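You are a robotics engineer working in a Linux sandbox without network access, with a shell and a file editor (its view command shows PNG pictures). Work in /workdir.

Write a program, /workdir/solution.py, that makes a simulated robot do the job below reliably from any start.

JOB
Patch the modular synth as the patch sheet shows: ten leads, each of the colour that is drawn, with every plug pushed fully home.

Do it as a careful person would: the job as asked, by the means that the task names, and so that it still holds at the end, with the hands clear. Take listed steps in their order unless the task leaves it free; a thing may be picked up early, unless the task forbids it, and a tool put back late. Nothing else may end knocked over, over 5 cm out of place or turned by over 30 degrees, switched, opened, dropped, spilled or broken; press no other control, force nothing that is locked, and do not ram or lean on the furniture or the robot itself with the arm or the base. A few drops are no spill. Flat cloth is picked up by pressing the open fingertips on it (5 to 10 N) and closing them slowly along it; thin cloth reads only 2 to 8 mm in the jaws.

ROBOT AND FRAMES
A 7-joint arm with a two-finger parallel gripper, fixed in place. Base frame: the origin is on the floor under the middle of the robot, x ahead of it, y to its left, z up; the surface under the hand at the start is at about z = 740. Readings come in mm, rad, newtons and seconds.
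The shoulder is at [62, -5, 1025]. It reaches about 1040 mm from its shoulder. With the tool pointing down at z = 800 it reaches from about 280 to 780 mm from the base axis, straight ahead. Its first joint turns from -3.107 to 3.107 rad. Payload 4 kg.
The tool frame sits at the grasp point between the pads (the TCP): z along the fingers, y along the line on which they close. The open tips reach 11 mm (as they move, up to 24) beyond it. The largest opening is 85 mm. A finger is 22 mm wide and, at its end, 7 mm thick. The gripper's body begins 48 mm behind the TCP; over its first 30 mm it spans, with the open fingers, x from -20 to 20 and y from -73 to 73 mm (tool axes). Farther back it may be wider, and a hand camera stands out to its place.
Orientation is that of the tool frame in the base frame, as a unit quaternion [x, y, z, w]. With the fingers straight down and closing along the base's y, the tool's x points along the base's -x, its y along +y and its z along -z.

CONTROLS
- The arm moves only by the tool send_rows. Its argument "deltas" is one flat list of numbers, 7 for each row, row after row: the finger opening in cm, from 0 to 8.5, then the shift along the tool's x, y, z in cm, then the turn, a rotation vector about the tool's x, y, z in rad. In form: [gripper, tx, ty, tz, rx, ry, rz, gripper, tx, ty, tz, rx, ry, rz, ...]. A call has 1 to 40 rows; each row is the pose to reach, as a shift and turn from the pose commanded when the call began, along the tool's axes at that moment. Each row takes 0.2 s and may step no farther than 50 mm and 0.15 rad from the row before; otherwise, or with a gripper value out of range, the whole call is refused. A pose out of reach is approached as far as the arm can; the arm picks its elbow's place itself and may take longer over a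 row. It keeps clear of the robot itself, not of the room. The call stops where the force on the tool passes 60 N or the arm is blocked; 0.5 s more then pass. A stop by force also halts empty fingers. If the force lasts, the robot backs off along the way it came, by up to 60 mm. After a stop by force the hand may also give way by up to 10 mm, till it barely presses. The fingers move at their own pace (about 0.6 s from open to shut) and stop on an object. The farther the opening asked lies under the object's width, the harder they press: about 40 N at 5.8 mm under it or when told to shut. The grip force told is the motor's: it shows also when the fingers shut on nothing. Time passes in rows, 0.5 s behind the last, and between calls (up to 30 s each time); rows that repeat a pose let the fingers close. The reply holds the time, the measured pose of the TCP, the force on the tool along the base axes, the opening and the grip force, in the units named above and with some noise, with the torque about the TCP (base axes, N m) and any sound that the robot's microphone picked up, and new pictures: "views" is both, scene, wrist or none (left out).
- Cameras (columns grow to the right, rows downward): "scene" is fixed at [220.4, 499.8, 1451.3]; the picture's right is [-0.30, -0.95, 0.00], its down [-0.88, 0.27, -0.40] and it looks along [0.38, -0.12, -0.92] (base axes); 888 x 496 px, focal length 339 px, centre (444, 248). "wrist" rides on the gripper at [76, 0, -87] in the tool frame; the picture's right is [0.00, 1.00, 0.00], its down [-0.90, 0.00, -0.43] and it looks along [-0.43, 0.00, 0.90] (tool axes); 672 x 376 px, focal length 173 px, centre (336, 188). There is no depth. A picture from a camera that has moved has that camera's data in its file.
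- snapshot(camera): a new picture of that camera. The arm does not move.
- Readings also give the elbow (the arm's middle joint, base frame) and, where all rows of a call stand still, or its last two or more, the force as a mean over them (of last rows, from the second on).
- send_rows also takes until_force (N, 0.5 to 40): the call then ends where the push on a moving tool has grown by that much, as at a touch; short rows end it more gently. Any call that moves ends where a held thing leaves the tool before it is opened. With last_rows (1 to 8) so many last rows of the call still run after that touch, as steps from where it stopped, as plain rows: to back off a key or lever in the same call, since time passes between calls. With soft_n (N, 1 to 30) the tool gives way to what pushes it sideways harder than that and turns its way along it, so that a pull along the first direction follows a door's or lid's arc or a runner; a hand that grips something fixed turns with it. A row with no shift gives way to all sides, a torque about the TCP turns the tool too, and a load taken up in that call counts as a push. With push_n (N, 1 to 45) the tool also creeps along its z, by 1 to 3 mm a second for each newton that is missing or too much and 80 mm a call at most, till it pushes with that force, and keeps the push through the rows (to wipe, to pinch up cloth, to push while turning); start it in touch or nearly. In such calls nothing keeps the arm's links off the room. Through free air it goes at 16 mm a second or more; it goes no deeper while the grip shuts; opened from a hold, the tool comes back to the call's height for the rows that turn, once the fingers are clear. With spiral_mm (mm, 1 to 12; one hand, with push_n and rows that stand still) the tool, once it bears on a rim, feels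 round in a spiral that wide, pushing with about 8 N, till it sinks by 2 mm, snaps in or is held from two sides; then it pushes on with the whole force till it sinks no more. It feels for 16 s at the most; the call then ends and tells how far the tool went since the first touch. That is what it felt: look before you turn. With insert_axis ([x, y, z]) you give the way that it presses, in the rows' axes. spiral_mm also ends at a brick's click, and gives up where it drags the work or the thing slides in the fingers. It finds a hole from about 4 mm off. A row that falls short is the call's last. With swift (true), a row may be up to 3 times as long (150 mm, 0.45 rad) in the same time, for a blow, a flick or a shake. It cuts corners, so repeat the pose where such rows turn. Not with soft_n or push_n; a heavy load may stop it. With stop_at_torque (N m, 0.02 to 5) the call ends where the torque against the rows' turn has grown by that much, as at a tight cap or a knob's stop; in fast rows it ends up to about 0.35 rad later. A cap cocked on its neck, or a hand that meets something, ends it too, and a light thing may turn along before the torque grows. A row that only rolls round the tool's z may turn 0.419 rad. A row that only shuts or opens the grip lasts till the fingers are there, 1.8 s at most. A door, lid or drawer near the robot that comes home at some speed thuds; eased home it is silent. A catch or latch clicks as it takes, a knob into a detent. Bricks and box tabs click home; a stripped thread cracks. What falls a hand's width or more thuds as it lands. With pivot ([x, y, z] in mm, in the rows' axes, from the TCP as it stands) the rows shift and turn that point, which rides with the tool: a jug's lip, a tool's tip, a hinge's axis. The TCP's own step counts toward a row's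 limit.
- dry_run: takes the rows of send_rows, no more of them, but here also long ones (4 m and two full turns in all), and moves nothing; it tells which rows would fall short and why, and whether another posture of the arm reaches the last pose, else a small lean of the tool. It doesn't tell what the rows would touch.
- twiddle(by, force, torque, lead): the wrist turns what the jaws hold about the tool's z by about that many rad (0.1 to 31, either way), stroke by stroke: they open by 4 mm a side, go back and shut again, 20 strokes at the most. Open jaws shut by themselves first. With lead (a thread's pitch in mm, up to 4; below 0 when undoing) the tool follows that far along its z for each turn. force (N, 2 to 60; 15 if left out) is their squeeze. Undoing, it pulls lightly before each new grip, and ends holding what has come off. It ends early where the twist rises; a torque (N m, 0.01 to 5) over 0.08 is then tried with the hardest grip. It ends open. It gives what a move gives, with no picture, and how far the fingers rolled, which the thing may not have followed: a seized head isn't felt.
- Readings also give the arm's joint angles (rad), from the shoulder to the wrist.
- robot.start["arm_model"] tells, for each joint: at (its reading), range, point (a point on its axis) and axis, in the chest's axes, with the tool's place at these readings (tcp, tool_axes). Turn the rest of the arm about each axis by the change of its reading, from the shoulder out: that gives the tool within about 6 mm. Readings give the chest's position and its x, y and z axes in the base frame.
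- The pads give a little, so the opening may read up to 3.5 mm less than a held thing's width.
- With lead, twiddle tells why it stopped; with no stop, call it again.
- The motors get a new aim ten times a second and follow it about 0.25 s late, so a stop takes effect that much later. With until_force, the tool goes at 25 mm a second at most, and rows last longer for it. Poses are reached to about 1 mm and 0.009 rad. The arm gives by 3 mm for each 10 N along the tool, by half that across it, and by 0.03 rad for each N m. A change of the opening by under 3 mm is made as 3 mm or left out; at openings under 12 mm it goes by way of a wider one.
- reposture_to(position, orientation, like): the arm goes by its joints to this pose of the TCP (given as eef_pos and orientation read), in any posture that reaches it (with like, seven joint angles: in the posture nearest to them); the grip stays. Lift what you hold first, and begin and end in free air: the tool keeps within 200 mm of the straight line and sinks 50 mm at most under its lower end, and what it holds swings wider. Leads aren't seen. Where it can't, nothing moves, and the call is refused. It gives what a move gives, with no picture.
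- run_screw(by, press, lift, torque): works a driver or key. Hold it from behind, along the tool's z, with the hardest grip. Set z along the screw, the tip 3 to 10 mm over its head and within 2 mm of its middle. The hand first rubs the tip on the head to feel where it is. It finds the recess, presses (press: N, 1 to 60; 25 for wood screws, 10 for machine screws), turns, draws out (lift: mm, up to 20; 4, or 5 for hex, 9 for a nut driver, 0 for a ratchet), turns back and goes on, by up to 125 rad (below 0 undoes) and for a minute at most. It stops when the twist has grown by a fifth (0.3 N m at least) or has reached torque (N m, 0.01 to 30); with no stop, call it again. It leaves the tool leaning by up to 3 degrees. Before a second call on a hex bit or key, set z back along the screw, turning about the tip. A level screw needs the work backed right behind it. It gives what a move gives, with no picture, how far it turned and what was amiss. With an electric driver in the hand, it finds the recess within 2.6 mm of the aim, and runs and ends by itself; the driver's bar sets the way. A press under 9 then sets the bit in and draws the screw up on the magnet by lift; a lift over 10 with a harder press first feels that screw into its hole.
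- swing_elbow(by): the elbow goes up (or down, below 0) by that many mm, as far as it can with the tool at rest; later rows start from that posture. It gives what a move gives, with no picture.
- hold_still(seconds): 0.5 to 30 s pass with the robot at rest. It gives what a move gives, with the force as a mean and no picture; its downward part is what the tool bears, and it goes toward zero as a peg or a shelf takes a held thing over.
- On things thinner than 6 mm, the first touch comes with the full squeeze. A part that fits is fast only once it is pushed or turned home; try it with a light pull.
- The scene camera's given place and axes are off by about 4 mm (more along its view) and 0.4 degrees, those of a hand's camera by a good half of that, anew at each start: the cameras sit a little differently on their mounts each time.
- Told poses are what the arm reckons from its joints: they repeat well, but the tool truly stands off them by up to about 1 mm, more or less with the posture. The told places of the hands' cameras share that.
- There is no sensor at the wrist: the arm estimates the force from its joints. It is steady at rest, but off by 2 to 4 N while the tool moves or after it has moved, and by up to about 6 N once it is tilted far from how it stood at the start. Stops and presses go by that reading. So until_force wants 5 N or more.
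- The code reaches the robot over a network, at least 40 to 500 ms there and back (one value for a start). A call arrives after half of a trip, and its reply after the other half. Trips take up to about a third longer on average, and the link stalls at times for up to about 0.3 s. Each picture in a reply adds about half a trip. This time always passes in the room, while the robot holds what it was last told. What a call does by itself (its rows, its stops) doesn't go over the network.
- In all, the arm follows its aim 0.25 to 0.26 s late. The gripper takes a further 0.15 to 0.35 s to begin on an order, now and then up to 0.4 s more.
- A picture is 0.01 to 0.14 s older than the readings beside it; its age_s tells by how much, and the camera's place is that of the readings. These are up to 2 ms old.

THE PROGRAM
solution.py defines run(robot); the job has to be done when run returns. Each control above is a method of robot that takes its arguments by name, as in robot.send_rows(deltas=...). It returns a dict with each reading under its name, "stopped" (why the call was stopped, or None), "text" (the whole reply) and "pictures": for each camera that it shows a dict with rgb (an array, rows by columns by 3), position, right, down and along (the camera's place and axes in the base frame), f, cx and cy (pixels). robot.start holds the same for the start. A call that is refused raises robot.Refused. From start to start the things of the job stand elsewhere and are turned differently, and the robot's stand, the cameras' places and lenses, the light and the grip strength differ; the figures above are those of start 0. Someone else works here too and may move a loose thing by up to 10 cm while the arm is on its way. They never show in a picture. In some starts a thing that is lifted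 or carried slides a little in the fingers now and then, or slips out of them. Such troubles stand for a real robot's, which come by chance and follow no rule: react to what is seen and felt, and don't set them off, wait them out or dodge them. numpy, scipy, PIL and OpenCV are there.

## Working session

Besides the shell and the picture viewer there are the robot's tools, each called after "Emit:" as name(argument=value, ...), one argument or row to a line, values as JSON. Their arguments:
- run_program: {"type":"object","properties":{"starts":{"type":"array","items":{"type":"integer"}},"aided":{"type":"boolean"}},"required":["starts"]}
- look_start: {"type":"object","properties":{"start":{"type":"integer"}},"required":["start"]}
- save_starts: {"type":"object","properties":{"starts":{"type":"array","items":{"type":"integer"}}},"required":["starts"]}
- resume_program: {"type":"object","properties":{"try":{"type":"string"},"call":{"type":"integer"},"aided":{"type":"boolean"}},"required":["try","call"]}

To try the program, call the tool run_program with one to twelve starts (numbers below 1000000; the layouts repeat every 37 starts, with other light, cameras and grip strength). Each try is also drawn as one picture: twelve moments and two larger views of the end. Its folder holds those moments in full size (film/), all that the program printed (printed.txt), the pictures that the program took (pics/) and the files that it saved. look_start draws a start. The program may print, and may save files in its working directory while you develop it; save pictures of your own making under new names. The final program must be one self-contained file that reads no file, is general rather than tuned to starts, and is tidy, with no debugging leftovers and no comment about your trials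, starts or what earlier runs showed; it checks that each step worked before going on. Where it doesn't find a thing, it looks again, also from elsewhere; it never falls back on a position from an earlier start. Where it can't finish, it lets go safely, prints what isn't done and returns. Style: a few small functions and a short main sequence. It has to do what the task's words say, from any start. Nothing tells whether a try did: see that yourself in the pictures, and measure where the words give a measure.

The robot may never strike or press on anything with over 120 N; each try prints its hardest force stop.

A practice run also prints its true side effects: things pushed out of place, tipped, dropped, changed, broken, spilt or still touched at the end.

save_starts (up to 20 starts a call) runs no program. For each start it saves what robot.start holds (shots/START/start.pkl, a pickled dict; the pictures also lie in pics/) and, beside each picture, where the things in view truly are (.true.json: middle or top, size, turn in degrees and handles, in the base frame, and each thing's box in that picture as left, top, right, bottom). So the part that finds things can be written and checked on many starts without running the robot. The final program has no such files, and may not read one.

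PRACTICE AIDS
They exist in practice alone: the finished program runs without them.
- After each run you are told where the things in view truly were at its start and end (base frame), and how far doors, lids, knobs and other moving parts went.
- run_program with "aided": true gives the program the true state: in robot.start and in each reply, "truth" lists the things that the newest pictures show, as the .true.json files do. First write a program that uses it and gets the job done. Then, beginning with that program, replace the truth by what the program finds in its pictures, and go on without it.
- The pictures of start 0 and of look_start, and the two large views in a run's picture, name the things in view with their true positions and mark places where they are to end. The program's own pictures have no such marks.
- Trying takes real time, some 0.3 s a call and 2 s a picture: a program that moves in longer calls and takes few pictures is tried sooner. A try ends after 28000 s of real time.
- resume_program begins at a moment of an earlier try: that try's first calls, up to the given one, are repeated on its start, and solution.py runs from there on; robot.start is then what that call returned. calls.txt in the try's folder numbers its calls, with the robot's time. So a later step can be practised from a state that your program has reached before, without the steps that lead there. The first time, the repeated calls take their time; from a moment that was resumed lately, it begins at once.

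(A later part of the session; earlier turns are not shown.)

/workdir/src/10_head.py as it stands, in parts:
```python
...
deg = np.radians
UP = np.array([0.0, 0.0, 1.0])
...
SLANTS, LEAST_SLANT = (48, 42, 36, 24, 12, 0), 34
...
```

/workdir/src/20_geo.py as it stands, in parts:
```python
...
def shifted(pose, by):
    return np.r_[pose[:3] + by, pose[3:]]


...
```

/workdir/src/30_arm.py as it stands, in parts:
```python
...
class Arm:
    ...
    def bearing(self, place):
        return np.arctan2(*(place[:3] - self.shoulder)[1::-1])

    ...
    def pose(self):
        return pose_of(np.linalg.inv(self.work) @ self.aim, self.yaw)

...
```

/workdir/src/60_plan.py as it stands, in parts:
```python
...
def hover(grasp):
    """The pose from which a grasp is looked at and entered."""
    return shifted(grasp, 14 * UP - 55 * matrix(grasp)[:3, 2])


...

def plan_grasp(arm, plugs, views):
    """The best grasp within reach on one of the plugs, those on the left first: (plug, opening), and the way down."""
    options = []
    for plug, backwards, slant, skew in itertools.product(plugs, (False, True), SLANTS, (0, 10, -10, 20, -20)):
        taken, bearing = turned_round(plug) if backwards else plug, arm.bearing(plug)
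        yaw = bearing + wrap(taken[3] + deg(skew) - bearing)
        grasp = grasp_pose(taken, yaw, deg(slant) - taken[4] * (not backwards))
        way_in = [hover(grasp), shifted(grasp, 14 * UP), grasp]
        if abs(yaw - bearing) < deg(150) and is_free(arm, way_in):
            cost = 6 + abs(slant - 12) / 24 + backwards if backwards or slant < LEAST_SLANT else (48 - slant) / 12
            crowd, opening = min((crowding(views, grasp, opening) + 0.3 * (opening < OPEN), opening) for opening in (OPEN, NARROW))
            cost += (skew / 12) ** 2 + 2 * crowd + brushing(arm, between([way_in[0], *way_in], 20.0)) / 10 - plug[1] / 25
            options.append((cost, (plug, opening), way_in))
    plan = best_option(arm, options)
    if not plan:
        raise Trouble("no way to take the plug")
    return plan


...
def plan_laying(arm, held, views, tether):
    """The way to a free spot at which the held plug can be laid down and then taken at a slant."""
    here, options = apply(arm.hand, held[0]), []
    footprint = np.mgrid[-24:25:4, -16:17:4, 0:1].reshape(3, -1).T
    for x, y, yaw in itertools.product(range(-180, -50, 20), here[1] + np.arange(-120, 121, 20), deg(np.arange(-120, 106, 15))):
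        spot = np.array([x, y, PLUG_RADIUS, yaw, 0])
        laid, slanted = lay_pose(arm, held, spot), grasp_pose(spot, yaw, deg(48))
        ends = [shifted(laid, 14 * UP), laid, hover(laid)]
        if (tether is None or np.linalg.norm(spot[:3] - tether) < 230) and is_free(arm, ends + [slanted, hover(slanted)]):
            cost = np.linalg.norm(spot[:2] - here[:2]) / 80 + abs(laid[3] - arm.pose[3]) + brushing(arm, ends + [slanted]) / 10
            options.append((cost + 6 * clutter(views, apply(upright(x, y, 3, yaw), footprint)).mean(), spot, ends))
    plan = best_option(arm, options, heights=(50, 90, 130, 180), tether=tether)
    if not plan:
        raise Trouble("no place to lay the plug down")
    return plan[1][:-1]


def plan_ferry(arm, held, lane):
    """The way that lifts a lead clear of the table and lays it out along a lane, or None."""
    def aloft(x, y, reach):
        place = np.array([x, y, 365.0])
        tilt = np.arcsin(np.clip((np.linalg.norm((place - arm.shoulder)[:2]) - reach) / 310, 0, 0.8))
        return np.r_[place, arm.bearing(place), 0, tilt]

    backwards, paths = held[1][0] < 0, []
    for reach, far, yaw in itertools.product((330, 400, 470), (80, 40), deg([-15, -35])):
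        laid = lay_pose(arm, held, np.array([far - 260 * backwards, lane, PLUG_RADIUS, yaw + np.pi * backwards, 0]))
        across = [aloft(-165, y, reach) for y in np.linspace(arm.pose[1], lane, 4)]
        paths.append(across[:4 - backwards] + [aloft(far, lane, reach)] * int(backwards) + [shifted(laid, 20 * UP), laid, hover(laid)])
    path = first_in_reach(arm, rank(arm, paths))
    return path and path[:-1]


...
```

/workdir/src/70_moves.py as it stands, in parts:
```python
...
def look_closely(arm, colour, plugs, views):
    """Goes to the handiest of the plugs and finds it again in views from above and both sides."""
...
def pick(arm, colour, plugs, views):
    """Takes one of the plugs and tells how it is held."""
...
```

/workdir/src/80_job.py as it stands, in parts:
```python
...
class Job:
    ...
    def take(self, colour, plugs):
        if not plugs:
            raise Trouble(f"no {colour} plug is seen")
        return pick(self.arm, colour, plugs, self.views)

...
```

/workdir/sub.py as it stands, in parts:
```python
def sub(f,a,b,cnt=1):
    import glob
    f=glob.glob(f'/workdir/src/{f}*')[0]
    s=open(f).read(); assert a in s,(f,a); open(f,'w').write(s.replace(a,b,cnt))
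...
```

```bash
cd /workdir && cat src/70_moves.py src/80_job.py; cat build.py; ls src
```

```text
# ---------------------------------------------------------------- handling a plug

def travel(arm, pose, **options):
    """Goes to a pose by a way that is clear; None if there is none."""
    path = first_in_reach(arm, routes(arm, pose))
    return path and (arm.go(*path, **options) or path)


def look_from(arm, poses):
    """The views from those of the poses that the arm can get to."""
    return [view for view in (travel(arm, pose, look=True) for pose in poses) if view]


def straighten(arm):
    """Undoes a flipped wrist or a swung-out elbow, which would cramp the next moves."""
    if arm.lean > 60:
        arm.read(arm.robot.swing_elbow(by=300))
    if abs(arm.q[4]) > 1.4 or abs(arm.q[2]) > 1.2 or arm.q[5] < 0:
        if travel(arm, pose_deg(*arm.shoulder[:2] + (480, 0), 300, 0, 42)):
            log("unwind", arm.q)  #DEV
            arm.unwind()
            log("unwound", arm.q)  #DEV


def locate_synth(arm, views):
    """Sets the work frame, the camera's mount and the table's colour, beginning with views from afar."""
    arm.work = spot_synth([view.settle(np.eye(4), np.eye(4)) for view in views])
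    arm.yaw = arm.q[6]
    arm.go(pose_deg(-130, 0, 260, 75), opening=OPEN)
    views = look_from(arm, [pose_deg(-80, -60, 160, 80, 5), pose_deg(-40, -120, 160, 40, 30), pose_deg(-10, 0, 150, 0, 30),
                            pose_deg(-90, 0, 170, 0, 10), pose_deg(-40, 120, 160, -40, 30), pose_deg(-80, 60, 160, -80, 5)])
    frames = fit_synth(views, arm.work @ align_jacks(views), arm.mount, 1.0)
    if not frames:
        raise Trouble("the jacks were not found")
    arm.work, arm.mount = frames
    table = np.mgrid[-200:-40:5, -200:200:5, 0:1].reshape(3, -1).T
    arm.grey = np.median(views[3].settle(arm.work, arm.mount).sample(views[3].rgb, table), 0)


def measure_held(arm, view, colour, plug_middle, plug_axis):
    """The held plug's middle and axis in the tool frame, corrected by where the view shows it."""
    hand, aside = arm.hand, np.array([0, 1, 0])
    axis = unit(plug_axis * (1, 0, 1))

    def moved(x):
        return plug_middle * (1, 0, 1) + x[..., :1] * axis + x[..., 1:2] * aside, unit(axis + x[..., 2:] * aside)

    def score(x):
        middles, axes = moved(x)
        return likeness(view, colour, apply(hand, middles), axes @ hand[:3, :3].T) - 3 * x[:, 2] ** 2 - 0.001 * x[:, 0] ** 2

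    x, fit = climb(score, np.outer(np.arange(-10, 11), (1, 0, 0)), np.array([1.5, 0.8, 0.03]))
    log("held", x, round(fit, 2), arm.width)  #DEV
    return moved(x * (fit > 0.3))


def close_on(arm, colour, plug):
    """Shuts the fingers on a plug and lifts it a little; returns its middle and axis in the tool frame."""
    arm.opening = 0
    arm.rows([arm.pose] * 2)
    if not 9.0 < arm.width < 12.2:
        raise Trouble(f"the fingers closed to {arm.width} mm, not on one plug")
    to_tool = np.linalg.inv(arm.hand)
    view = arm.go(shifted(arm.pose, 14 * UP), hover(arm.pose), look=True)
    return measure_held(arm, view, colour, apply(to_tool, plug[:3]), to_tool[:3, :3] @ heading(*plug[3:5]))


def lower_to(arm, pose):
    """Comes down gently, and tells how far above the pose something under the hand has ended it."""
    arm.rows(between([arm.pose, pose], 2.5), until_force=6)
    log("lowered", bool(arm.reply["stopped"]), (arm.hand - matrix(pose))[:3, 3], arm.force)  #DEV
    return arm.hand[2, 3] - pose[2]


def look_closely(arm, colour, plugs, views):
    """Goes to the handiest of the plugs and finds it again in views from above and both sides."""
    def harmless(pose):
        return is_free(arm, pose) and brushing(arm, pose) < brushing(arm, path[-3]) + 4 and arm.reaches([pose])

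    (plug, _), path = plan_grasp(arm, plugs, views)
    views = [arm.go(*path[:-2], opening=OPEN, look=True)]
    for side in (1, -1):
        poses = (orbit(path[-3], plug, side * angle) for angle in (0.4, 0.22))
        views += [arm.go(pose, look=True) for pose in itertools.islice(filter(harmless, poses), 1)]
    arm.go(path[-3])
    found = [other for other in find_plugs(views, colour, plug, 30) if other[5] > 0.42]
    log("close", plug, len(views), *found)  #DEV
    if not found:
        raise Trouble("the plug is not where it was")
    plug = min(found, key=lambda other: np.linalg.norm(other[:3] - plug[:3]))
    if plug[2] < resting_height(plug[4]) + 2.8:
        plug[2] = resting_height(plug[4])
    return plug, views


def pick(arm, colour, plugs, views):
    """Takes one of the plugs and tells how it is held."""
    plug, views = look_closely(arm, colour, plugs, views)
    (_, opening), path = plan_grasp(arm, [plug], views)
    log("grasp", np.degrees([wrap(path[-1][3] - plug[3]), path[-1][5] + plug[4]]), round(brushing(arm, path[-3:])), round(10 * crowding(views, path[-1], opening)))  #DEV
    arm.go(*path[:-1], opening=opening)
    if lower_to(arm, path[-1]) > 6:
        raise Trouble("something is under the fingers")
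    return close_on(arm, colour, plug)


def put_down(arm, path):
    """Lays the held plug on the table at the end of the path and backs off."""
    arm.go(*path[:-1], step=35)
    lower_to(arm, path[-1])
    arm.go(opening=OPEN)
    arm.go(shifted(arm.pose, 14 * UP), shifted(arm.pose, 28 * UP - 30 * matrix(arm.pose)[:3, 2]))


def tip_offset(arm, held, jack):
    """Where the held plug's tip is from the jack: across, up the panel and into it."""
    return np.array([ACROSS, SLOPE, -NORMAL]) @ (apply(arm.hand, held[0] + TIP * held[1]) - jack_at(jack))


def feel_for_jack(arm, held, jack):
    """Pokes straight at the panel, in a widening pattern, till the pin goes in. Returns the aim."""
    pattern = [(1.3 * i, 1.5 * j + 0.75 * (i % 2)) for i in range(-2, 3) for j in range(-6, 7)]
    surface = 0.0
    for aside in sorted(pattern, key=lambda p: np.hypot(p[0] * 2.2, p[1]))[:30]:
        arm.go(shifted(arm.pose, (tip_offset(arm, held, jack)[2] + 3 - surface) * NORMAL), seat(held, jack, 3 - surface, aside))
        arm.rows([seat(held, jack, out - surface, aside) for out in np.arange(1.5, -8.1, -1.2)], until_force=9)
        depth = tip_offset(arm, held, jack)[2]
        log("poke", np.round(aside, 1), tip_offset(arm, held, jack), round(arm.force @ NORMAL, 1), arm.reply["stopped"] is not None, arm.width)  #DEV
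        if arm.width < 9:
            raise Trouble("the plug slipped")
        if depth > surface + 3.5 or "snap" in arm.sounds[-1]:
            return aside
        surface = min(surface, depth)
    raise Trouble("the pin did not find the jack")


def push_home(arm, held, jack, aside):
    """Pushes till the plug snaps in, then lets go and draws the fingers off."""
    for force in (17, 25):
        if "snap" in arm.sounds[-1]:
            break
        depth = tip_offset(arm, held, jack)[2]
        arm.rows([seat(held, jack, -d, aside) for d in np.arange(depth + 1.5, 18 + force / 3, 1.2)], until_force=force)
        log("push", tip_offset(arm, held, jack), round(arm.force @ NORMAL, 1), arm.reply.get("heard"), arm.width)  #DEV
    snapped = "snap" in arm.sounds[-1]
    across, up, depth = tip_offset(arm, held, jack)
    arm.go(seat(held, jack, -depth, (across, up)))
    arm.go(opening=17)
    arm.go(shifted(arm.pose, 30 * UP), pose_deg(arm.pose[0] - 15, arm.pose[1], HIGH - 10, 0, 20))
    if not snapped:
        raise Trouble("the plug did not snap in")

# ---------------------------------------------------------------- the job

PATCH = [("yellow", 2, 0), ("white", 3, 1), ("blue", 4, 2), ("blue", 5, 9), ("yellow", 6, 3),
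         ("white", 7, 5), ("red", 8, 4), ("green", 9, 6), ("red", 10, 8), ("green", 11, 7)]


MATES = {jack: mate for _, lower, upper in PATCH for jack, mate in itertools.permutations([(LOWER, lower), (UPPER, upper)])}


class Job:
    """What is known of the leads: the jacks filled, and the latest views of the table."""

    def __init__(self, arm):
        self.arm, self.filled, self.views, self.cords, self.lanes = arm, {}, [], {}, list(LANES)

    def survey(self):
        """Looks along the whole table, follows the synth if it has moved and maps the cords in the air."""
        arm = self.arm
        straighten(arm)
        arm.opening = OPEN
        self.views = look_from(arm, [pose_deg(x, y, HIGH, 0, 8) for x, y in LOOKOUTS[::1 if arm.pose[1] > -90 else -1]])
        fit_synth(self.views, arm.work, arm.mount, 0.01)
        self.views = [view.settle(arm.work, arm.mount) for view in self.views]
        self.cords = {jack: trace_cord(self.views, colour, jack, LEAD_LENGTH // 2 if MATES[jack] in self.filled else LEAD_LENGTH)
                      for jack, colour in self.filled.items()}
        arm.cords = obstacles([point for cord in self.cords.values() for point in cord])
        arm.plugs = obstacles([jack_at(jack, out) for jack in self.filled for out in (8, 22)])
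        keep(self)  #DEV

    def loose(self, colour):
        """The best candidates for the plugs of a colour that are in no jack."""
        plugs = [plug for plug in find_plugs(self.views, colour) if plug[1] < 380 and -300 < plug[0] < 170]
        log("loose", colour, *[p[[0, 1, 2, 3, 5]].round(2) for p in plugs])  #DEV
        count = 2 * sum(patch[0] == colour for patch in PATCH) - list(self.filled.values()).count(colour)
        return [plug for plug in plugs[:count] if plug[5] > 0.55 * plugs[0][5]]

    def other_end(self, colour, mate):
        """The loose plug at the end of the cord from a filled jack; the last stretch of that cord is no obstacle."""
        self.arm.cords = obstacles([point for jack, cord in self.cords.items() for point in (cord[:-14] if jack == mate else cord)])
        end = self.cords[mate][-1]
        plugs = [plug for plug in self.loose(colour) if np.linalg.norm(plug[:3] - jack_at(mate, 30)) < LEAD_LENGTH + 15]
        log("end", end)  #DEV
        return sorted(plugs, key=lambda plug: np.linalg.norm(plug[:3] - end))[:1]

    def take(self, colour, plugs):
        if not plugs:
            raise Trouble(f"no {colour} plug is seen")
        return pick(self.arm, colour, plugs, self.views)

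    def clear_away(self, colour, limit):
        """Parks the leads of a colour that lie left of the limit."""
        for _ in range(4):
            plugs = [plug for plug in self.loose(colour) if plug[1] > limit]
            if not plugs or not self.lanes:
                return
            log("STEP", colour, (2, len(self.lanes)), self.arm.q); checkpoint(self)  #DEV
            try:
                held = self.take(colour, plugs)
                lanes = ((lane, plan_ferry(self.arm, held, lane)) for lane in self.lanes)
                lane, path = next(((lane, path) for lane, path in lanes if path), (None, None))
                if not path:
                    raise Trouble("no way to a lane")
                log("lane", lane)  #DEV
                self.lanes.remove(lane)
                put_down(self.arm, path)
            except Trouble as trouble:
                log("TROUBLE", trouble)  #DEV
                self.recover()
            self.survey()

    def plug_in(self, colour, jack, mate):
        arm, tether = self.arm, jack_at(mate, 30) if mate in self.filled else None
        held = self.take(colour, self.loose(colour) if tether is None else self.other_end(colour, mate))
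        if held[1][0] < 0 or held[1][2] < np.sin(deg(LEAST_SLANT)):
            log("regrasp")  #DEV
            return put_down(arm, plan_laying(arm, held, self.views, tether))
        arm.go(*plan_carry(arm, held, jack, tether), step=30)
        push_home(arm, held, jack, feel_for_jack(arm, held, jack))
        self.filled[jack] = colour

    def recover(self):
        arm = self.arm
        arm.aim = arm.told
        if arm.opening == 0 and arm.width > 5 and arm.pose[2] > 60:
            if arm.pose[0] > -60 and abs(arm.pose[1]) < 200:
                arm.go(shifted(arm.pose, 30 * NORMAL))
            arm.go(np.r_[-150, arm.pose[1] - 30, 70, arm.pose[3:]])
        arm.go(opening=OPEN)
        if arm.pose[2] < 60:
            arm.go(hover(arm.pose))


def run(robot):
    arm = Arm(robot)
    job = Job(arm)
    if not resumed(job):  #DEV
        locate_synth(arm, [View(picture) for picture in robot.start["pictures"].values()]); job.survey()  #DEV
    first_use = {}
    for colour, lower, _ in PATCH:
        first_use.setdefault(colour, jack_at((LOWER, lower))[1] + (-70 if first_use else 20))
    for colour in sorted(first_use, key=lambda colour: [patch[0] for patch in PATCH[::-1]].index(colour)):
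        if job.filled: break  #DEV
        job.clear_away(colour, first_use[colour])
    steps = [step for colour, lower, upper in PATCH for step in ((colour, (LOWER, lower), (UPPER, upper)), (colour, (UPPER, upper), (LOWER, lower)))]
    steps.insert(15, steps.pop(7))
    for colour, jack, mate in steps:
        for attempt in range(5):
            if jack not in job.filled:
                log("STEP", colour, jack, arm.q); checkpoint(job)  #DEV
                try:
                    job.plug_in(colour, jack, mate)
                except Trouble as trouble:
                    log("TROUBLE", trouble)  #DEV
                    job.recover()
                job.survey()
        if jack not in job.filled: return  #DEV
    log("DONE")  #DEV
import os,sys,glob,re
def source(dev=True,main=None):
    fs=sorted(glob.glob('/workdir/src/*.py'))
    s=''.join(open(f).read() for f in fs)
    if not dev:
        return ''.join(l for l in s.splitlines(True) if '#DEV' not in l)
    s+='\n'+(open(main).read() if main else '')
    return s
if __name__=='__main__':
    if sys.argv[1]=='final': s=source(False)
    else: s=f'_RESUME={os.environ.get("RESUME")!r}\n'+open('dev_head.py').read()+source(True,sys.argv[2] if len(sys.argv)>2 else None)+'\n_run=run\ndef run(robot):\n    import traceback\n    try: _run(Rec(robot))\n    except Exception: log(traceback.format_exc()); print("CRASH")\n'
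    compile(s,'s','exec'); open('solution.py','w').write(s)
10_head.py
20_geo.py
30_arm.py
40_synth.py
50_plugs.py
55_cords.py
60_plan.py
70_moves.py
80_job.py
```

```bash
cd /workdir && cat dev_head.py rep.py fn.sh t15.py sub.py cordlib.py show.py pics.py
```

```text
import pickle as _pk, time as _time, os as _os
import numpy as _np, cv2 as _cv
_np.set_printoptions(suppress=True, linewidth=200, precision=2)
_f = open('dbg.txt', 'w'); _n = [0, 0.]; _t0 = _time.time()
def log(*a):
    _f.write(f'[{_n[0]} {_n[1]:.0f}s {_time.time()-_t0:.0f}r] ' + ' '.join(str(x) for x in a) + '\n'); _f.flush()
_RES = _pk.load(open(_RESUME, 'rb')) if _RESUME else None
def _plain(o): return {k: v for k, v in o.__dict__.items() if k not in ('robot', 'joints', 'arm', 'reply', 'views')}
def checkpoint(job):
    _pk.dump(({k: v for k, v in job.arm.robot.start.items() if k in ('arm_model', 'chest position')}, _plain(job.arm), _plain(job)), open(f'state_{_n[0]}.pkl', 'wb'))
def keep(job):
    _pk.dump((job.cords, job.arm.work, job.arm.mount, job.arm.grey), open(f'cords_{_n[0]}.pkl', 'wb'))
def resumed(job):
    if _RES:
        job.arm.__dict__.update(_RES[1]); job.__dict__.update(_RES[2]); job.survey()
    return bool(_RES)
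class Rec:
    def __init__(s, robot):
        s.r = robot; s.Refused = robot.Refused; s.start = {**(_RES[0] if _RES else {}), **robot.start}; s.f = open('rec.pkl', 'wb'); s.put('start', {}, robot.start)
    def put(s, name, kw, o):
        o = dict(o)
        if o.get('pictures'):
            o['pictures'] = {k: {**p, 'rgb': _cv.imencode('.png', p['rgb'])[1]} for k, p in o['pictures'].items()}
        _pk.dump((name, kw, o), s.f); s.f.flush(); _n[1] = o.get('clock', _n[1])
    def __getattr__(s, name):
        def call(**kw):
            o = getattr(s.r, name)(**kw); _n[0] += 1; s.put(name, kw, o); return o
        return call
import sys,re,glob
# compact report of runs: rep.py 013 [-v]
for d in sorted(glob.glob(f'/workdir/runs/{sys.argv[1]}*')):
    out=[];cur=None
    T=open(d+'/dbg.txt').read().split('\n')
    for l in T:
        m=re.match(r'\[(\d+) (\d+)s (\d+)r\] (\S+) ?(.*)',l)
        if not m: continue
        n,t,r,k,rest=m.groups()
        if k=='STEP':
            j=re.search(r'\((\d), (\d+)\)',rest); out.append(f"\n  {n}:{rest[0]}{'LUP'[int(j[1])]}{j[2]}"); 
        elif not out: continue
        elif k=='grasp': out.append(' g'+','.join(f'{float(x):.0f}' for x in re.findall(r'-?[\d.]+',rest)))
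        elif k=='regrasp': out.append(' RG')
        elif k=='poke': out.append('.')
        elif k=='push': v=re.findall(r'-?[\d.]+',rest); out.append(f' p({float(v[0]):.1f},{float(v[1]):.1f},{float(v[2]):.0f})')
        elif k=='HEARD' and rest!='snap': out.append(f' <{n}:{rest}>')
        elif k=='TROUBLE': out.append(f' !{n}:{rest[:38]}!')
        elif k=='DONE': out.append(' DONE')
        elif k=='Traceback': out.append(' CRASH '+T[-3][:100])
    s=''.join(out)
    if '-v' not in sys.argv:
        ls=s.split('\n'); s='\n'.join(l for l in ls if re.search(r'[!<]|\.\.\.|DONE|CRASH',l))
        s=f' steps {len(ls)-1} RG {"".join(ls).count("RG")}\n'+s
    print(d.split('/')[-1],f'{t}s {r}r',s)
f () 
{ 
    awk -v a=$2 -v b=$3 '{n=substr($1,2)+0; if(n>=a&&n<=b)print}' runs/$1/dbg.txt | cut -c1-${4:-230}
}
from cordlib import *
class Fake:
    def __init__(s,st): s.start=st
    def dry_run(s,deltas): return {}
def at(run,call,state):
    L=load(run); arm=Arm(Fake(L[0][2])); st=pickle.load(open(f'runs/{run}/state_{state}.pkl','rb'))
    arm.__dict__.update(st[1]); arm.read(L[call][2]); arm.aim=arm.told
    job=Job(arm); job.__dict__.update(st[2])
    cs=[i for i in range(call+1) if L[i][2].get('pictures')][-6:]
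    job.views=views_of(run,cs,f'runs/{run}/state_{state}.pkl'); return arm,job
if __name__=='__main__':
  for run,c,col in (('015_start3',205,'blue'),('015_start0',56,'red'),('015_start1',87,'red'),('015_start1',25,'green'),('015_start0',200,'yellow')):
    arm,job=at(run,c,c); t=time.time()
    P=job.loose(col); (plug,op),path=plan_grasp(arm,P,job.views); print(time.time()-t,plug,op,strains(arm,[path])); print(np.array(path))
    q=arm.q[None]
    for p in between([arm.pose,*path,path[-3]]): q=arm.joints.towards(q,arm.work@matrix(p[None]))[0]
    print(q); to=np.linalg.inv(matrix(path[-1])); held=(apply(to,plug[:3]),to[:3,:3]@heading(*plug[3:5]))
    arm.q=q[0]; arm.aim=arm.told=arm.work@matrix(path[-3]); arm.yaw=path[-3][3]
    t=time.time(); print([plan_ferry(arm,held,l) is not None for l in LANES],time.time()-t)
    t=time.time(); print(plan_laying(arm,held,job.views,None)[-1],time.time()-t)
def sub(f,a,b,cnt=1):
    import glob
    f=glob.glob(f'/workdir/src/{f}*')[0]
    s=open(f).read(); assert a in s,(f,a); open(f,'w').write(s.replace(a,b,cnt))
def cut(f,a,b,new):
    import glob
    f=glob.glob(f'/workdir/src/{f}*')[0]
    s=open(f).read(); i=s.index(a); j=s.index(b,i) if b else len(s); open(f,'w').write(s[:i]+new+s[j:])
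from lib import *
import lib
def views_of(run,calls,state):
    st=pickle.load(open(state,'rb'))[1]; L=load(run); out=[]
    for c in calls:
        v=View(dec(L[c][2])['pictures']['wrist']).settle(st['work'],st['mount']); v.grey=st['grey']; out.append(v)
    return out
BGR=dict(red=(0,0,230),yellow=(0,190,230),green=(0,160,0),blue=(230,80,0),white=(255,255,255))
def plot(cords,extra=(),s=1.0):
    top=np.full((int(380*s),int(700*s),3),110,np.uint8); side=np.full((int(380*s),int(260*s),3),110,np.uint8)
    T=lambda p:(int((350-p[1])*s),int((80-p[0])*s)); S=lambda p:(int((10+p[2])*s),int((80-p[0])*s))
    for x in range(-300,80,50): cv2.line(top,T((x,350,0)),T((x,-350,0)),(125,)*3); cv2.line(side,S((x,0,0)),S((x,0,250)),(125,)*3); cv2.putText(top,str(x),T((x,350,0)),0,.35,(0,0,0))
    for y in range(-300,350,100): cv2.line(top,T((80,y,0)),T((-300,y,0)),(125,)*3); cv2.putText(top,str(y),T((-295,y,0)),0,.35,(0,0,0))
    for z in range(0,250,50): cv2.line(side,S((80,0,z)),S((-300,0,z)),(125,)*3); cv2.putText(side,str(z),S((-295,0,z)),0,.35,(0,0,0))
    for j in JACKS: cv2.circle(top,T(jack_at(j)),2,(0,0,0)); cv2.circle(side,S(jack_at(j)),2,(0,0,0))
    for c,P in cords.items():
        for p in P: cv2.circle(top,T(p),1,BGR[c],-1); cv2.circle(side,S(p),1,BGR[c],-1)
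    for p in extra: cv2.circle(top,T(p),3,(255,0,255)); cv2.circle(side,S(p),3,(255,0,255))
    return np.hstack([top,np.zeros((top.shape[0],4,3),np.uint8),side])
from lib import *
# show.py run cols scale items(12w,13s,...) ; item may be run/12w
L={}; ims=[]
for it in sys.argv[4:]:
    r=sys.argv[1]
    if '/' in it: r,it=it.split('/')
    if r not in L: L[r]=load(r)
    it,*crop=it.split(':')
    pics=dec(L[r][int(it[:-1])][2]).get('pictures') or {}
    k='wrist' if it[-1]=='w' else 'scene'
    if k not in pics: continue
    im=pics[k]['rgb'][...,::-1].copy()
    if crop:
        c=list(map(int,crop[0].split(','))); im=cv2.resize(im[c[1]:c[3],c[0]:c[2]],None,fx=672/(c[2]-c[0]),fy=672/(c[2]-c[0]),interpolation=cv2.INTER_CUBIC)
    cv2.putText(im,r[4:]+' '+it,(5,18),0,.6,(255,0,255),2); ims.append(im)
mont(ims,int(sys.argv[2]),'v/a.png',float(sys.argv[3]))
from lib import *
L=load(sys.argv[1]); a,b=int(sys.argv[2]),int(sys.argv[3])
print([i for i,l in enumerate(L) if a<=i<=b and l[2].get('pictures')])
```

View /workdir/start0/pics/000_scene.png

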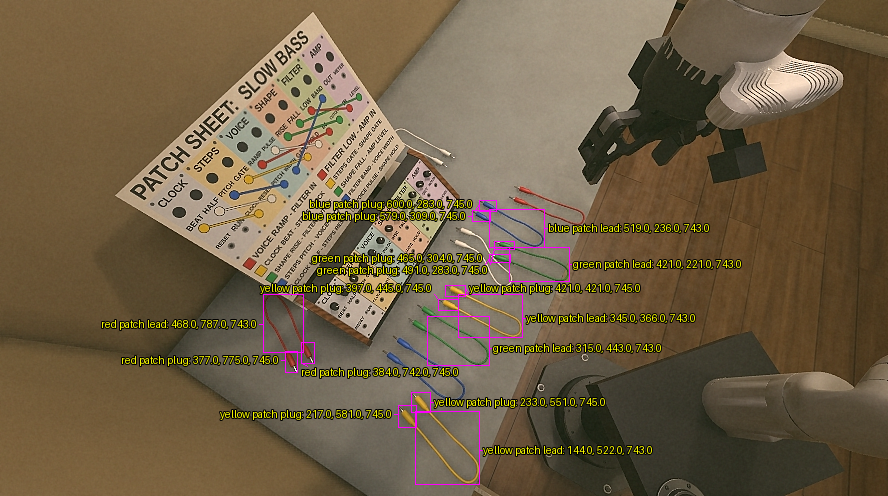

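```bash
cd /workdir && cat > e1.py <<'EOF'
from sub import *
sub('60','def plan_grasp(arm, plugs, views):','def plan_grasp(arm, plugs, views, to_plug_in):')
sub('60','''            cost = 6 + abs(slant - 12) / 24 + backwards if backwards or slant < LEAST_SLANT else (48 - slant) / 12
''','''            fits = to_plug_in and not backwards and slant >= LEAST_SLANT
            cost = (48 - slant) / 12 if fits else 6 + abs(slant - 12) / 24 + backwards
''')
sub('60','''        paths.append(across[:4 - backwards] + [aloft(far, lane, reach)] * int(backwards) + [shifted(laid, 20 * UP), laid, hover(laid)])
''','''        way = across[:4 - backwards] + [aloft(far, lane, reach)] * int(backwards) + [shifted(laid, 20 * UP), laid, hover(laid)]
        paths += [way, [np.r_[arm.pose[:2], 150, arm.bearing(arm.pose), 0, 0], *way]]
''')
sub('60','''        if (tether is None or np.linalg.norm(spot[:3] - tether) < 230) and is_free''','''        within = abs(laid[3] - arm.bearing(spot)) < deg(135) and (tether is None or np.linalg.norm(spot[:3] - tether) < 230)
        if within and is_free''')
sub('70','def look_closely(arm, colour, plugs, views):','def look_closely(arm, colour, plugs, views, to_plug_in):')
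sub('70','plan_grasp(arm, plugs, views)','plan_grasp(arm, plugs, views, to_plug_in)')
sub('70','def pick(arm, colour, plugs, views):','def pick(arm, colour, plugs, views, to_plug_in):')
sub('70','look_closely(arm, colour, plugs, views)\n','look_closely(arm, colour, plugs, views, to_plug_in)\n')
sub('70','plan_grasp(arm, [plug], views)','plan_grasp(arm, [plug], views, to_plug_in)')
sub('80','def take(self, colour, plugs):','def take(self, colour, plugs, to_plug_in=True):')
sub('80','pick(self.arm, colour, plugs, self.views)','pick(self.arm, colour, plugs, self.views, to_plug_in)')
sub('80','held = self.take(colour, plugs)','held = self.take(colour, plugs, False)')
EOF
python3 e1.py && sed -i 's/plan_grasp(arm,P,job.views)/plan_grasp(arm,P,job.views,False)/' t15.py && python3 t15.py 2>&1 | grep -E '^\[(True|False)' ; python3 build.py dev
```

```text
[True, True, True, True, True] 0.3904705047607422
[True, True, True, True, True] 0.33797597885131836
[True, True, True, True, True] 0.360332727432251
[True, True, True, True, True] 0.33972787857055664
[False, False, False, True, True] 0.14550328254699707
```

Emit:
run_program(
  starts=[0,1,3,8],
)

```text
start 0: the program ran to its end; ended at 641 s after 471 calls; force stops 0; side effects: patch yellow b is still touched; patch yellow is still touched; picture: runs/016_start0/film.png
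truly, at the start (base frame, mm): yellow patch lead middle [345.0, 366.0, 743.0]; yellow patch plug middle [397.0, 445.0, 745.0], turned 136.0 degrees; yellow patch plug middle [421.0, 421.0, 745.0], turned 136.0 degrees; blue patch lead middle [519.0, 236.0, 743.0]; blue patch plug middle [579.0, 309.0, 745.0], turned 130.0 degrees; blue patch plug middle [600.0, 283.0, 745.0], turned 130.0 degrees; yellow patch lead middle [144.0, 522.0, 743.0]; yellow patch plug middle [217.0, 581.0, 745.0], turned 118.0 degrees; yellow patch plug middle [233.0, 551.0, 745.0], turned 118.0 degrees; red patch lead middle [468.0, 787.0, 743.0]; red patch plug middle [377.0, 775.0, 745.0], turned 108.0 degrees; red patch plug middle [384.0, 742.0, 745.0], turned 109.0 degrees; green patch lead middle [421.0, 221.0, 743.0]; green patch plug middle [465.0, 304.0, 745.0], turned 142.0 degrees; green patch plug middle [491.0, 283.0, 745.0], turned 142.0 degrees; green patch lead middle [315.0, 443.0, 743.0]
truly, at the end (base frame, mm): yellow patch lead middle [352.0, 359.0, 743.0]; yellow patch plug middle [398.0, 442.0, 746.0], turned 140.0 degrees; yellow patch plug middle [425.0, 418.0, 746.0], turned 142.0 degrees; blue patch lead middle [519.0, 236.0, 743.0]; blue patch plug middle [579.0, 309.0, 745.0], turned 130.0 degrees; blue patch plug middle [600.0, 283.0, 745.0], turned 130.0 degrees; yellow patch lead middle [373.0, 602.0, 910.0]; yellow patch plug middle [417.0, 546.0, 820.0], turned 120.0 degrees; yellow patch plug middle [383.0, 602.0, 865.0], turned 53.0 degrees; red patch lead middle [872.0, -20.0, 744.0]; red patch plug middle [969.0, 92.0, 746.0], turned -39.0 degrees; red patch plug middle [732.0, -59.0, 747.0], turned 103.0 degrees; green patch lead middle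 [681.0, 214.0, 743.0]; green patch plug middle [802.0, 250.0, 746.0], turned 97.0 degrees; green patch plug middle [676.0, 90.0, 745.0], turned 11.0 degrees; green patch lead middle [708.0, 178.0, 743.0]
CRASH

start 1: the program ran to its end; ended at 532 s after 346 calls; force stops 0; side effects: none; picture: runs/016_start1/film.png
truly, at the start (base frame, mm): yellow patch lead middle [308.0, 83.0, 744.0]; yellow patch plug middle [394.0, 117.0, 746.0], turned 101.0 degrees; yellow patch plug middle [404.0, 89.0, 745.0], turned 100.0 degrees; blue patch lead middle [356.0, -104.0, 743.0]; blue patch plug middle [447.0, -81.0, 745.0], turned 94.0 degrees; blue patch plug middle [449.0, -114.0, 745.0], turned 94.0 degrees; yellow patch lead middle [453.0, 379.0, 743.0]; yellow patch plug middle [541.0, 414.0, 745.0], turned 101.0 degrees; yellow patch plug middle [548.0, 381.0, 745.0], turned 102.0 degrees; red patch lead middle [711.0, 381.0, 743.0]; red patch plug middle [617.0, 380.0, 745.0], turned 101.0 degrees; red patch plug middle [623.0, 347.0, 745.0], turned 101.0 degrees; green patch lead middle [346.0, -20.0, 743.0]; green patch plug middle [440.0, -12.0, 745.0], turned 84.0 degrees; green patch plug middle [437.0, -46.0, 745.0], turned 84.0 degrees; green patch lead middle [369.0, 113.0, 743.0]
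truly, at the end (base frame, mm): yellow patch lead middle [463.0, 177.0, 800.0]; yellow patch plug middle [560.0, 181.0, 798.0], turned 89.0 degrees; yellow patch plug middle [531.0, 157.0, 748.0], turned 94.0 degrees; blue patch lead middle [356.0, -104.0, 743.0]; blue patch plug middle [447.0, -81.0, 745.0], turned 94.0 degrees; blue patch plug middle [449.0, -114.0, 745.0], turned 94.0 degrees; yellow patch lead middle [427.0, -323.0, 747.0]; yellow patch plug middle [375.0, -200.0, 746.0], turned -170.0 degrees; yellow patch plug middle [560.0, -353.0, 747.0], turned 80.0 degrees; red patch lead middle [435.0, -371.0, 745.0]; red patch plug middle [292.0, -370.0, 746.0], turned 87.0 degrees; red patch plug middle [544.0, -463.0, 746.0], turned -140.0 degrees; green patch lead middle [458.0, -337.0, 743.0]; green patch plug middle [550.0, -443.0, 746.0], turned 39.0 degrees; green patch plug middle [318.0, -320.0, 745.0], turned -91.0 degrees; green patch lead middle [466.0, -412.0, 743.0]

start 3: the program ran to its end; ended at 325 s after 209 calls; force stops 0; side effects: pressed on wallx+ with the arm or base; picture: runs/016_start3/film.png
truly, at the start (base frame, mm): yellow patch lead middle [254.0, 293.0, 743.0]; yellow patch plug middle [317.0, 363.0, 745.0], turned 127.0 degrees; yellow patch plug middle [338.0, 336.0, 745.0], turned 127.0 degrees; blue patch lead middle [437.0, 141.0, 743.0]; blue patch plug middle [481.0, 223.0, 745.0], turned 142.0 degrees; blue patch plug middle [508.0, 202.0, 745.0], turned 142.0 degrees; yellow patch lead middle [76.0, 475.0, 743.0]; yellow patch plug middle [161.0, 516.0, 745.0], turned 105.0 degrees; yellow patch plug middle [170.0, 483.0, 745.0], turned 105.0 degrees; red patch lead middle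 [328.0, 687.0, 743.0]; red patch plug middle [266.0, 617.0, 745.0], turned 149.0 degrees; red patch plug middle [295.0, 599.0, 745.0], turned 149.0 degrees; green patch lead middle [364.0, 198.0, 744.0]; green patch plug middle [425.0, 265.0, 745.0], turned 125.0 degrees; green patch plug middle [450.0, 244.0, 745.0], turned 128.0 degrees; green patch lead middle [224.0, 335.0, 743.0]
truly, at the end (base frame, mm): yellow patch lead middle [254.0, 293.0, 743.0]; yellow patch plug middle [317.0, 363.0, 746.0], turned 127.0 degrees; yellow patch plug middle [338.0, 335.0, 745.0], turned 127.0 degrees; blue patch lead middle [437.0, 141.0, 743.0]; blue patch plug middle [481.0, 223.0, 745.0], turned 142.0 degrees; blue patch plug middle [508.0, 202.0, 745.0], turned 142.0 degrees; yellow patch lead middle [628.0, 69.0, 743.0]; yellow patch plug middle [762.0, 100.0, 746.0], turned 96.0 degrees; yellow patch plug middle [567.0, -55.0, 746.0], turned -20.0 degrees; red patch lead middle [676.0, -7.0, 746.0]; red patch plug middle [593.0, -109.0, 747.0], turned 132.0 degrees; red patch plug middle [808.0, -6.0, 745.0], turned -100.0 degrees; green patch lead middle [698.0, 27.0, 744.0]; green patch plug middle [824.0, 36.0, 747.0], turned 83.0 degrees; green patch plug middle [660.0, -94.0, 746.0], turned -6.0 degrees; green patch lead middle [716.0, -35.0, 744.0]
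CRASH

start 8: the program ran to its end; ended at 845 s after 455 calls; force stops 0; side effects: none; picture: runs/016_start8/film.png
truly, at the start (base frame, mm): yellow patch lead middle [363.0, 53.0, 743.0]; yellow patch plug middle [456.0, 72.0, 745.0], turned 91.0 degrees; yellow patch plug middle [457.0, 38.0, 745.0], turned 91.0 degrees; blue patch lead middle [292.0, -143.0, 743.0]; blue patch plug middle [384.0, -126.0, 745.0], turned 92.0 degrees; blue patch plug middle [385.0, -160.0, 745.0], turned 89.0 degrees; yellow patch lead middle [357.0, 306.0, 743.0]; yellow patch plug middle [448.0, 332.0, 745.0], turned 95.0 degrees; yellow patch plug middle [451.0, 298.0, 745.0], turned 95.0 degrees; red patch lead middle [626.0, 305.0, 743.0]; red patch plug middle [534.0, 324.0, 745.0], turned 89.0 degrees; red patch plug middle [533.0, 290.0, 745.0], turned 89.0 degrees; green patch lead middle [364.0, -99.0, 743.0]; green patch plug middle [453.0, -68.0, 745.0], turned 98.0 degrees; green patch plug middle [458.0, -102.0, 745.0], turned 99.0 degrees; green patch lead middle [354.0, 112.0, 743.0]
truly, at the end (base frame, mm): yellow patch lead middle [480.0, 165.0, 858.0]; yellow patch plug middle [534.0, 120.0, 798.0], turned 86.0 degrees; yellow patch plug middle [567.0, 178.0, 827.0], turned 66.0 degrees; blue patch lead middle [292.0, -163.0, 743.0]; blue patch plug middle [381.0, -132.0, 746.0], turned 102.0 degrees; blue patch plug middle [385.0, -161.0, 746.0], turned 100.0 degrees; yellow patch lead middle [458.0, -340.0, 745.0]; yellow patch plug middle [551.0, -414.0, 748.0], turned 39.0 degrees; yellow patch plug middle [372.0, -422.0, 750.0], turned -31.0 degrees; red patch lead middle [460.0, -395.0, 747.0]; red patch plug middle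 [534.0, -459.0, 747.0], turned -127.0 degrees; red patch plug middle [371.0, -439.0, 745.0], turned 111.0 degrees; green patch lead middle [443.0, -416.0, 743.0]; green patch plug middle [544.0, -505.0, 746.0], turned 40.0 degrees; green patch plug middle [314.0, -451.0, 746.0], turned -64.0 degrees; green patch lead middle [420.0, -464.0, 743.0]
```

```bash
cd /workdir && python3 rep.py 016 -v; for s in 0 3; do tail -22 runs/016_start$s/dbg.txt | cut -c1-220; done
```

```text
016_start0 641s 575r 
  26:gP5 g0,12,0,2
  59:gP4 g0,12,0,5
  90:rP3 g-170,24,0,0
  121:yP2 g0,12,0,0 !131:no way to a lane!
  145:yP2 g-10,12,0,14 !155:the fingers closed to 0.0 mm, not on o!
  170:yP2 g0,12,0,7 !181:no way to a lane!
  196:yP2 g0,12,0,0 !207:no way to a lane!
  221:bP2 g0,12,0,0 !234:no way to a lane!
  248:bP2 g0,12,0,0 !261:no way to a lane!
  275:bP2 g0,12,0,8 !288:no way to a lane!
  302:bP2 g0,12,0,0 !315:no way to a lane!
  329:yL2 g0,48,0,0. p(0.1,0.0,15)
  364:yU0 g0,42,12,19 !377:no way to the jack!
  392:yU0 g0,42,7,12 !406:no way to the jack!
  421:yU0 g170,61,3,8 RG
  456:yU0 g10,48,8,3 !470:the move fell short (None)! CRASH <run_path>.Trouble: the move fell short (None)
016_start1 532s 459r 
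  27:gP5 g0,12,0,4
  61:gP4 g0,12,0,4
  92:rP3 g-180,17,0,6
  122:yP2 g0,12,0,4
  152:bP1 g0,12,0,0
  184:yL2 g10,12,0,20 !196:something is under the fingers!
  210:yL2 g-20,48,0,16. p(-2.2,-0.1,10) p(-1.9,-0.3,16) !238:the plug did not snap in!
  255:yL2 g0,48,0,0... p(0.1,1.4,5) p(-0.1,2.0,5) !282:the plug did not snap in!
  295:yL2 !303:the plug is not where it was!
  320:yL2 !329:the plug is not where it was!
016_start3 325s 257r 
  26:gP5 g0,12,0,1
  59:gP4 g0,12,0,4
  90:rP3 g-180,14,0,4
  120:yP2 g0,0,0,0
  150:bP1 g0,12,0,1
  182:yL2 !187:the move fell short (stopped in row 3:!
  202:yL2 !207:the move fell short (stopped in row 3:! CRASH <run_path>.Trouble: the move fell short (None)
016_start8 844s 712r 
  28:gP5 g0,12,0,2
  61:gP4 g0,12,0,2
  92:rP3 g-10,24,0,0
  127:yP2 g0,24,0,0
  157:bP1 g0,12,0,0
  189:yL2 g0,12,0,0 RG
  220:yL2 g0,42,0,0. p(-0.2,-0.7,15)
  257:yU0 g0,48,3,0. p(-0.6,0.1,15)
  289:wL3 g0,12,0,0 RG
  319:wL3 g10,48,0,0. p(-0.3,-0.8,15)
  354:wU1 g0,48,0,0.. p(0.2,0.1,10) p(0.3,-1.7,14) !385:the plug did not snap in!
  402:wU1 !402:no white plug is seen!
  416:wU1 !416:no white plug is seen!
  429:wU1 !429:no white plug is seen!
  442:wU1 !442:no white plug is seen!
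    arm.go(*plan_carry(arm, held, jack, tether), step=30)
    ~~~~~~^^^^^^^^^^^^^^^^^^^^^^^^^^^^^^^^^^^^^^^^^^^^^^^
  File "solution.py", line 314, in go
    raise Trouble(f"the move fell short ({self.reply['stopped']})")
<run_path>.Trouble: the move fell short (None)

During handling of the above exception, another exception occurred:

Traceback (most recent call last):
  File "solution.py", line 1045, in run
    try: _run(Rec(robot))
         ~~~~^^^^^^^^^^^^
  File "solution.py", line 1036, in run
    job.recover()
    ~~~~~~~~~~~^^
  File "solution.py", line 1008, in recover
    arm.go(shifted(arm.pose, 30 * NORMAL))
    ~~~~~~^^^^^^^^^^^^^^^^^^^^^^^^^^^^^^^^
  File "solution.py", line 314, in go
    raise Trouble(f"the move fell short ({self.reply['stopped']})")
<run_path>.Trouble: the move fell short (None)

    views += [arm.go(pose, look=True) for pose in itertools.islice(filter(harmless, poses), 1)]
              ~~~~~~^^^^^^^^^^^^^^^^^
  File "solution.py", line 314, in go
    raise Trouble(f"the move fell short ({self.reply['stopped']})")
<run_path>.Trouble: the move fell short (stopped in row 3: the arm was blocked (forearm on something outside); the commanded pose is now the measured one)

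During handling of the above exception, another exception occurred:

Traceback (most recent call last):
  File "solution.py", line 1045, in run
    try: _run(Rec(robot))
         ~~~~^^^^^^^^^^^^
  File "solution.py", line 1036, in run
    job.recover()
    ~~~~~~~~~~~^^
  File "solution.py", line 1010, in recover
    arm.go(opening=OPEN)
    ~~~~~~^^^^^^^^^^^^^^
  File "solution.py", line 314, in go
    raise Trouble(f"the move fell short ({self.reply['stopped']})")
<run_path>.Trouble: the move fell short (None)
```

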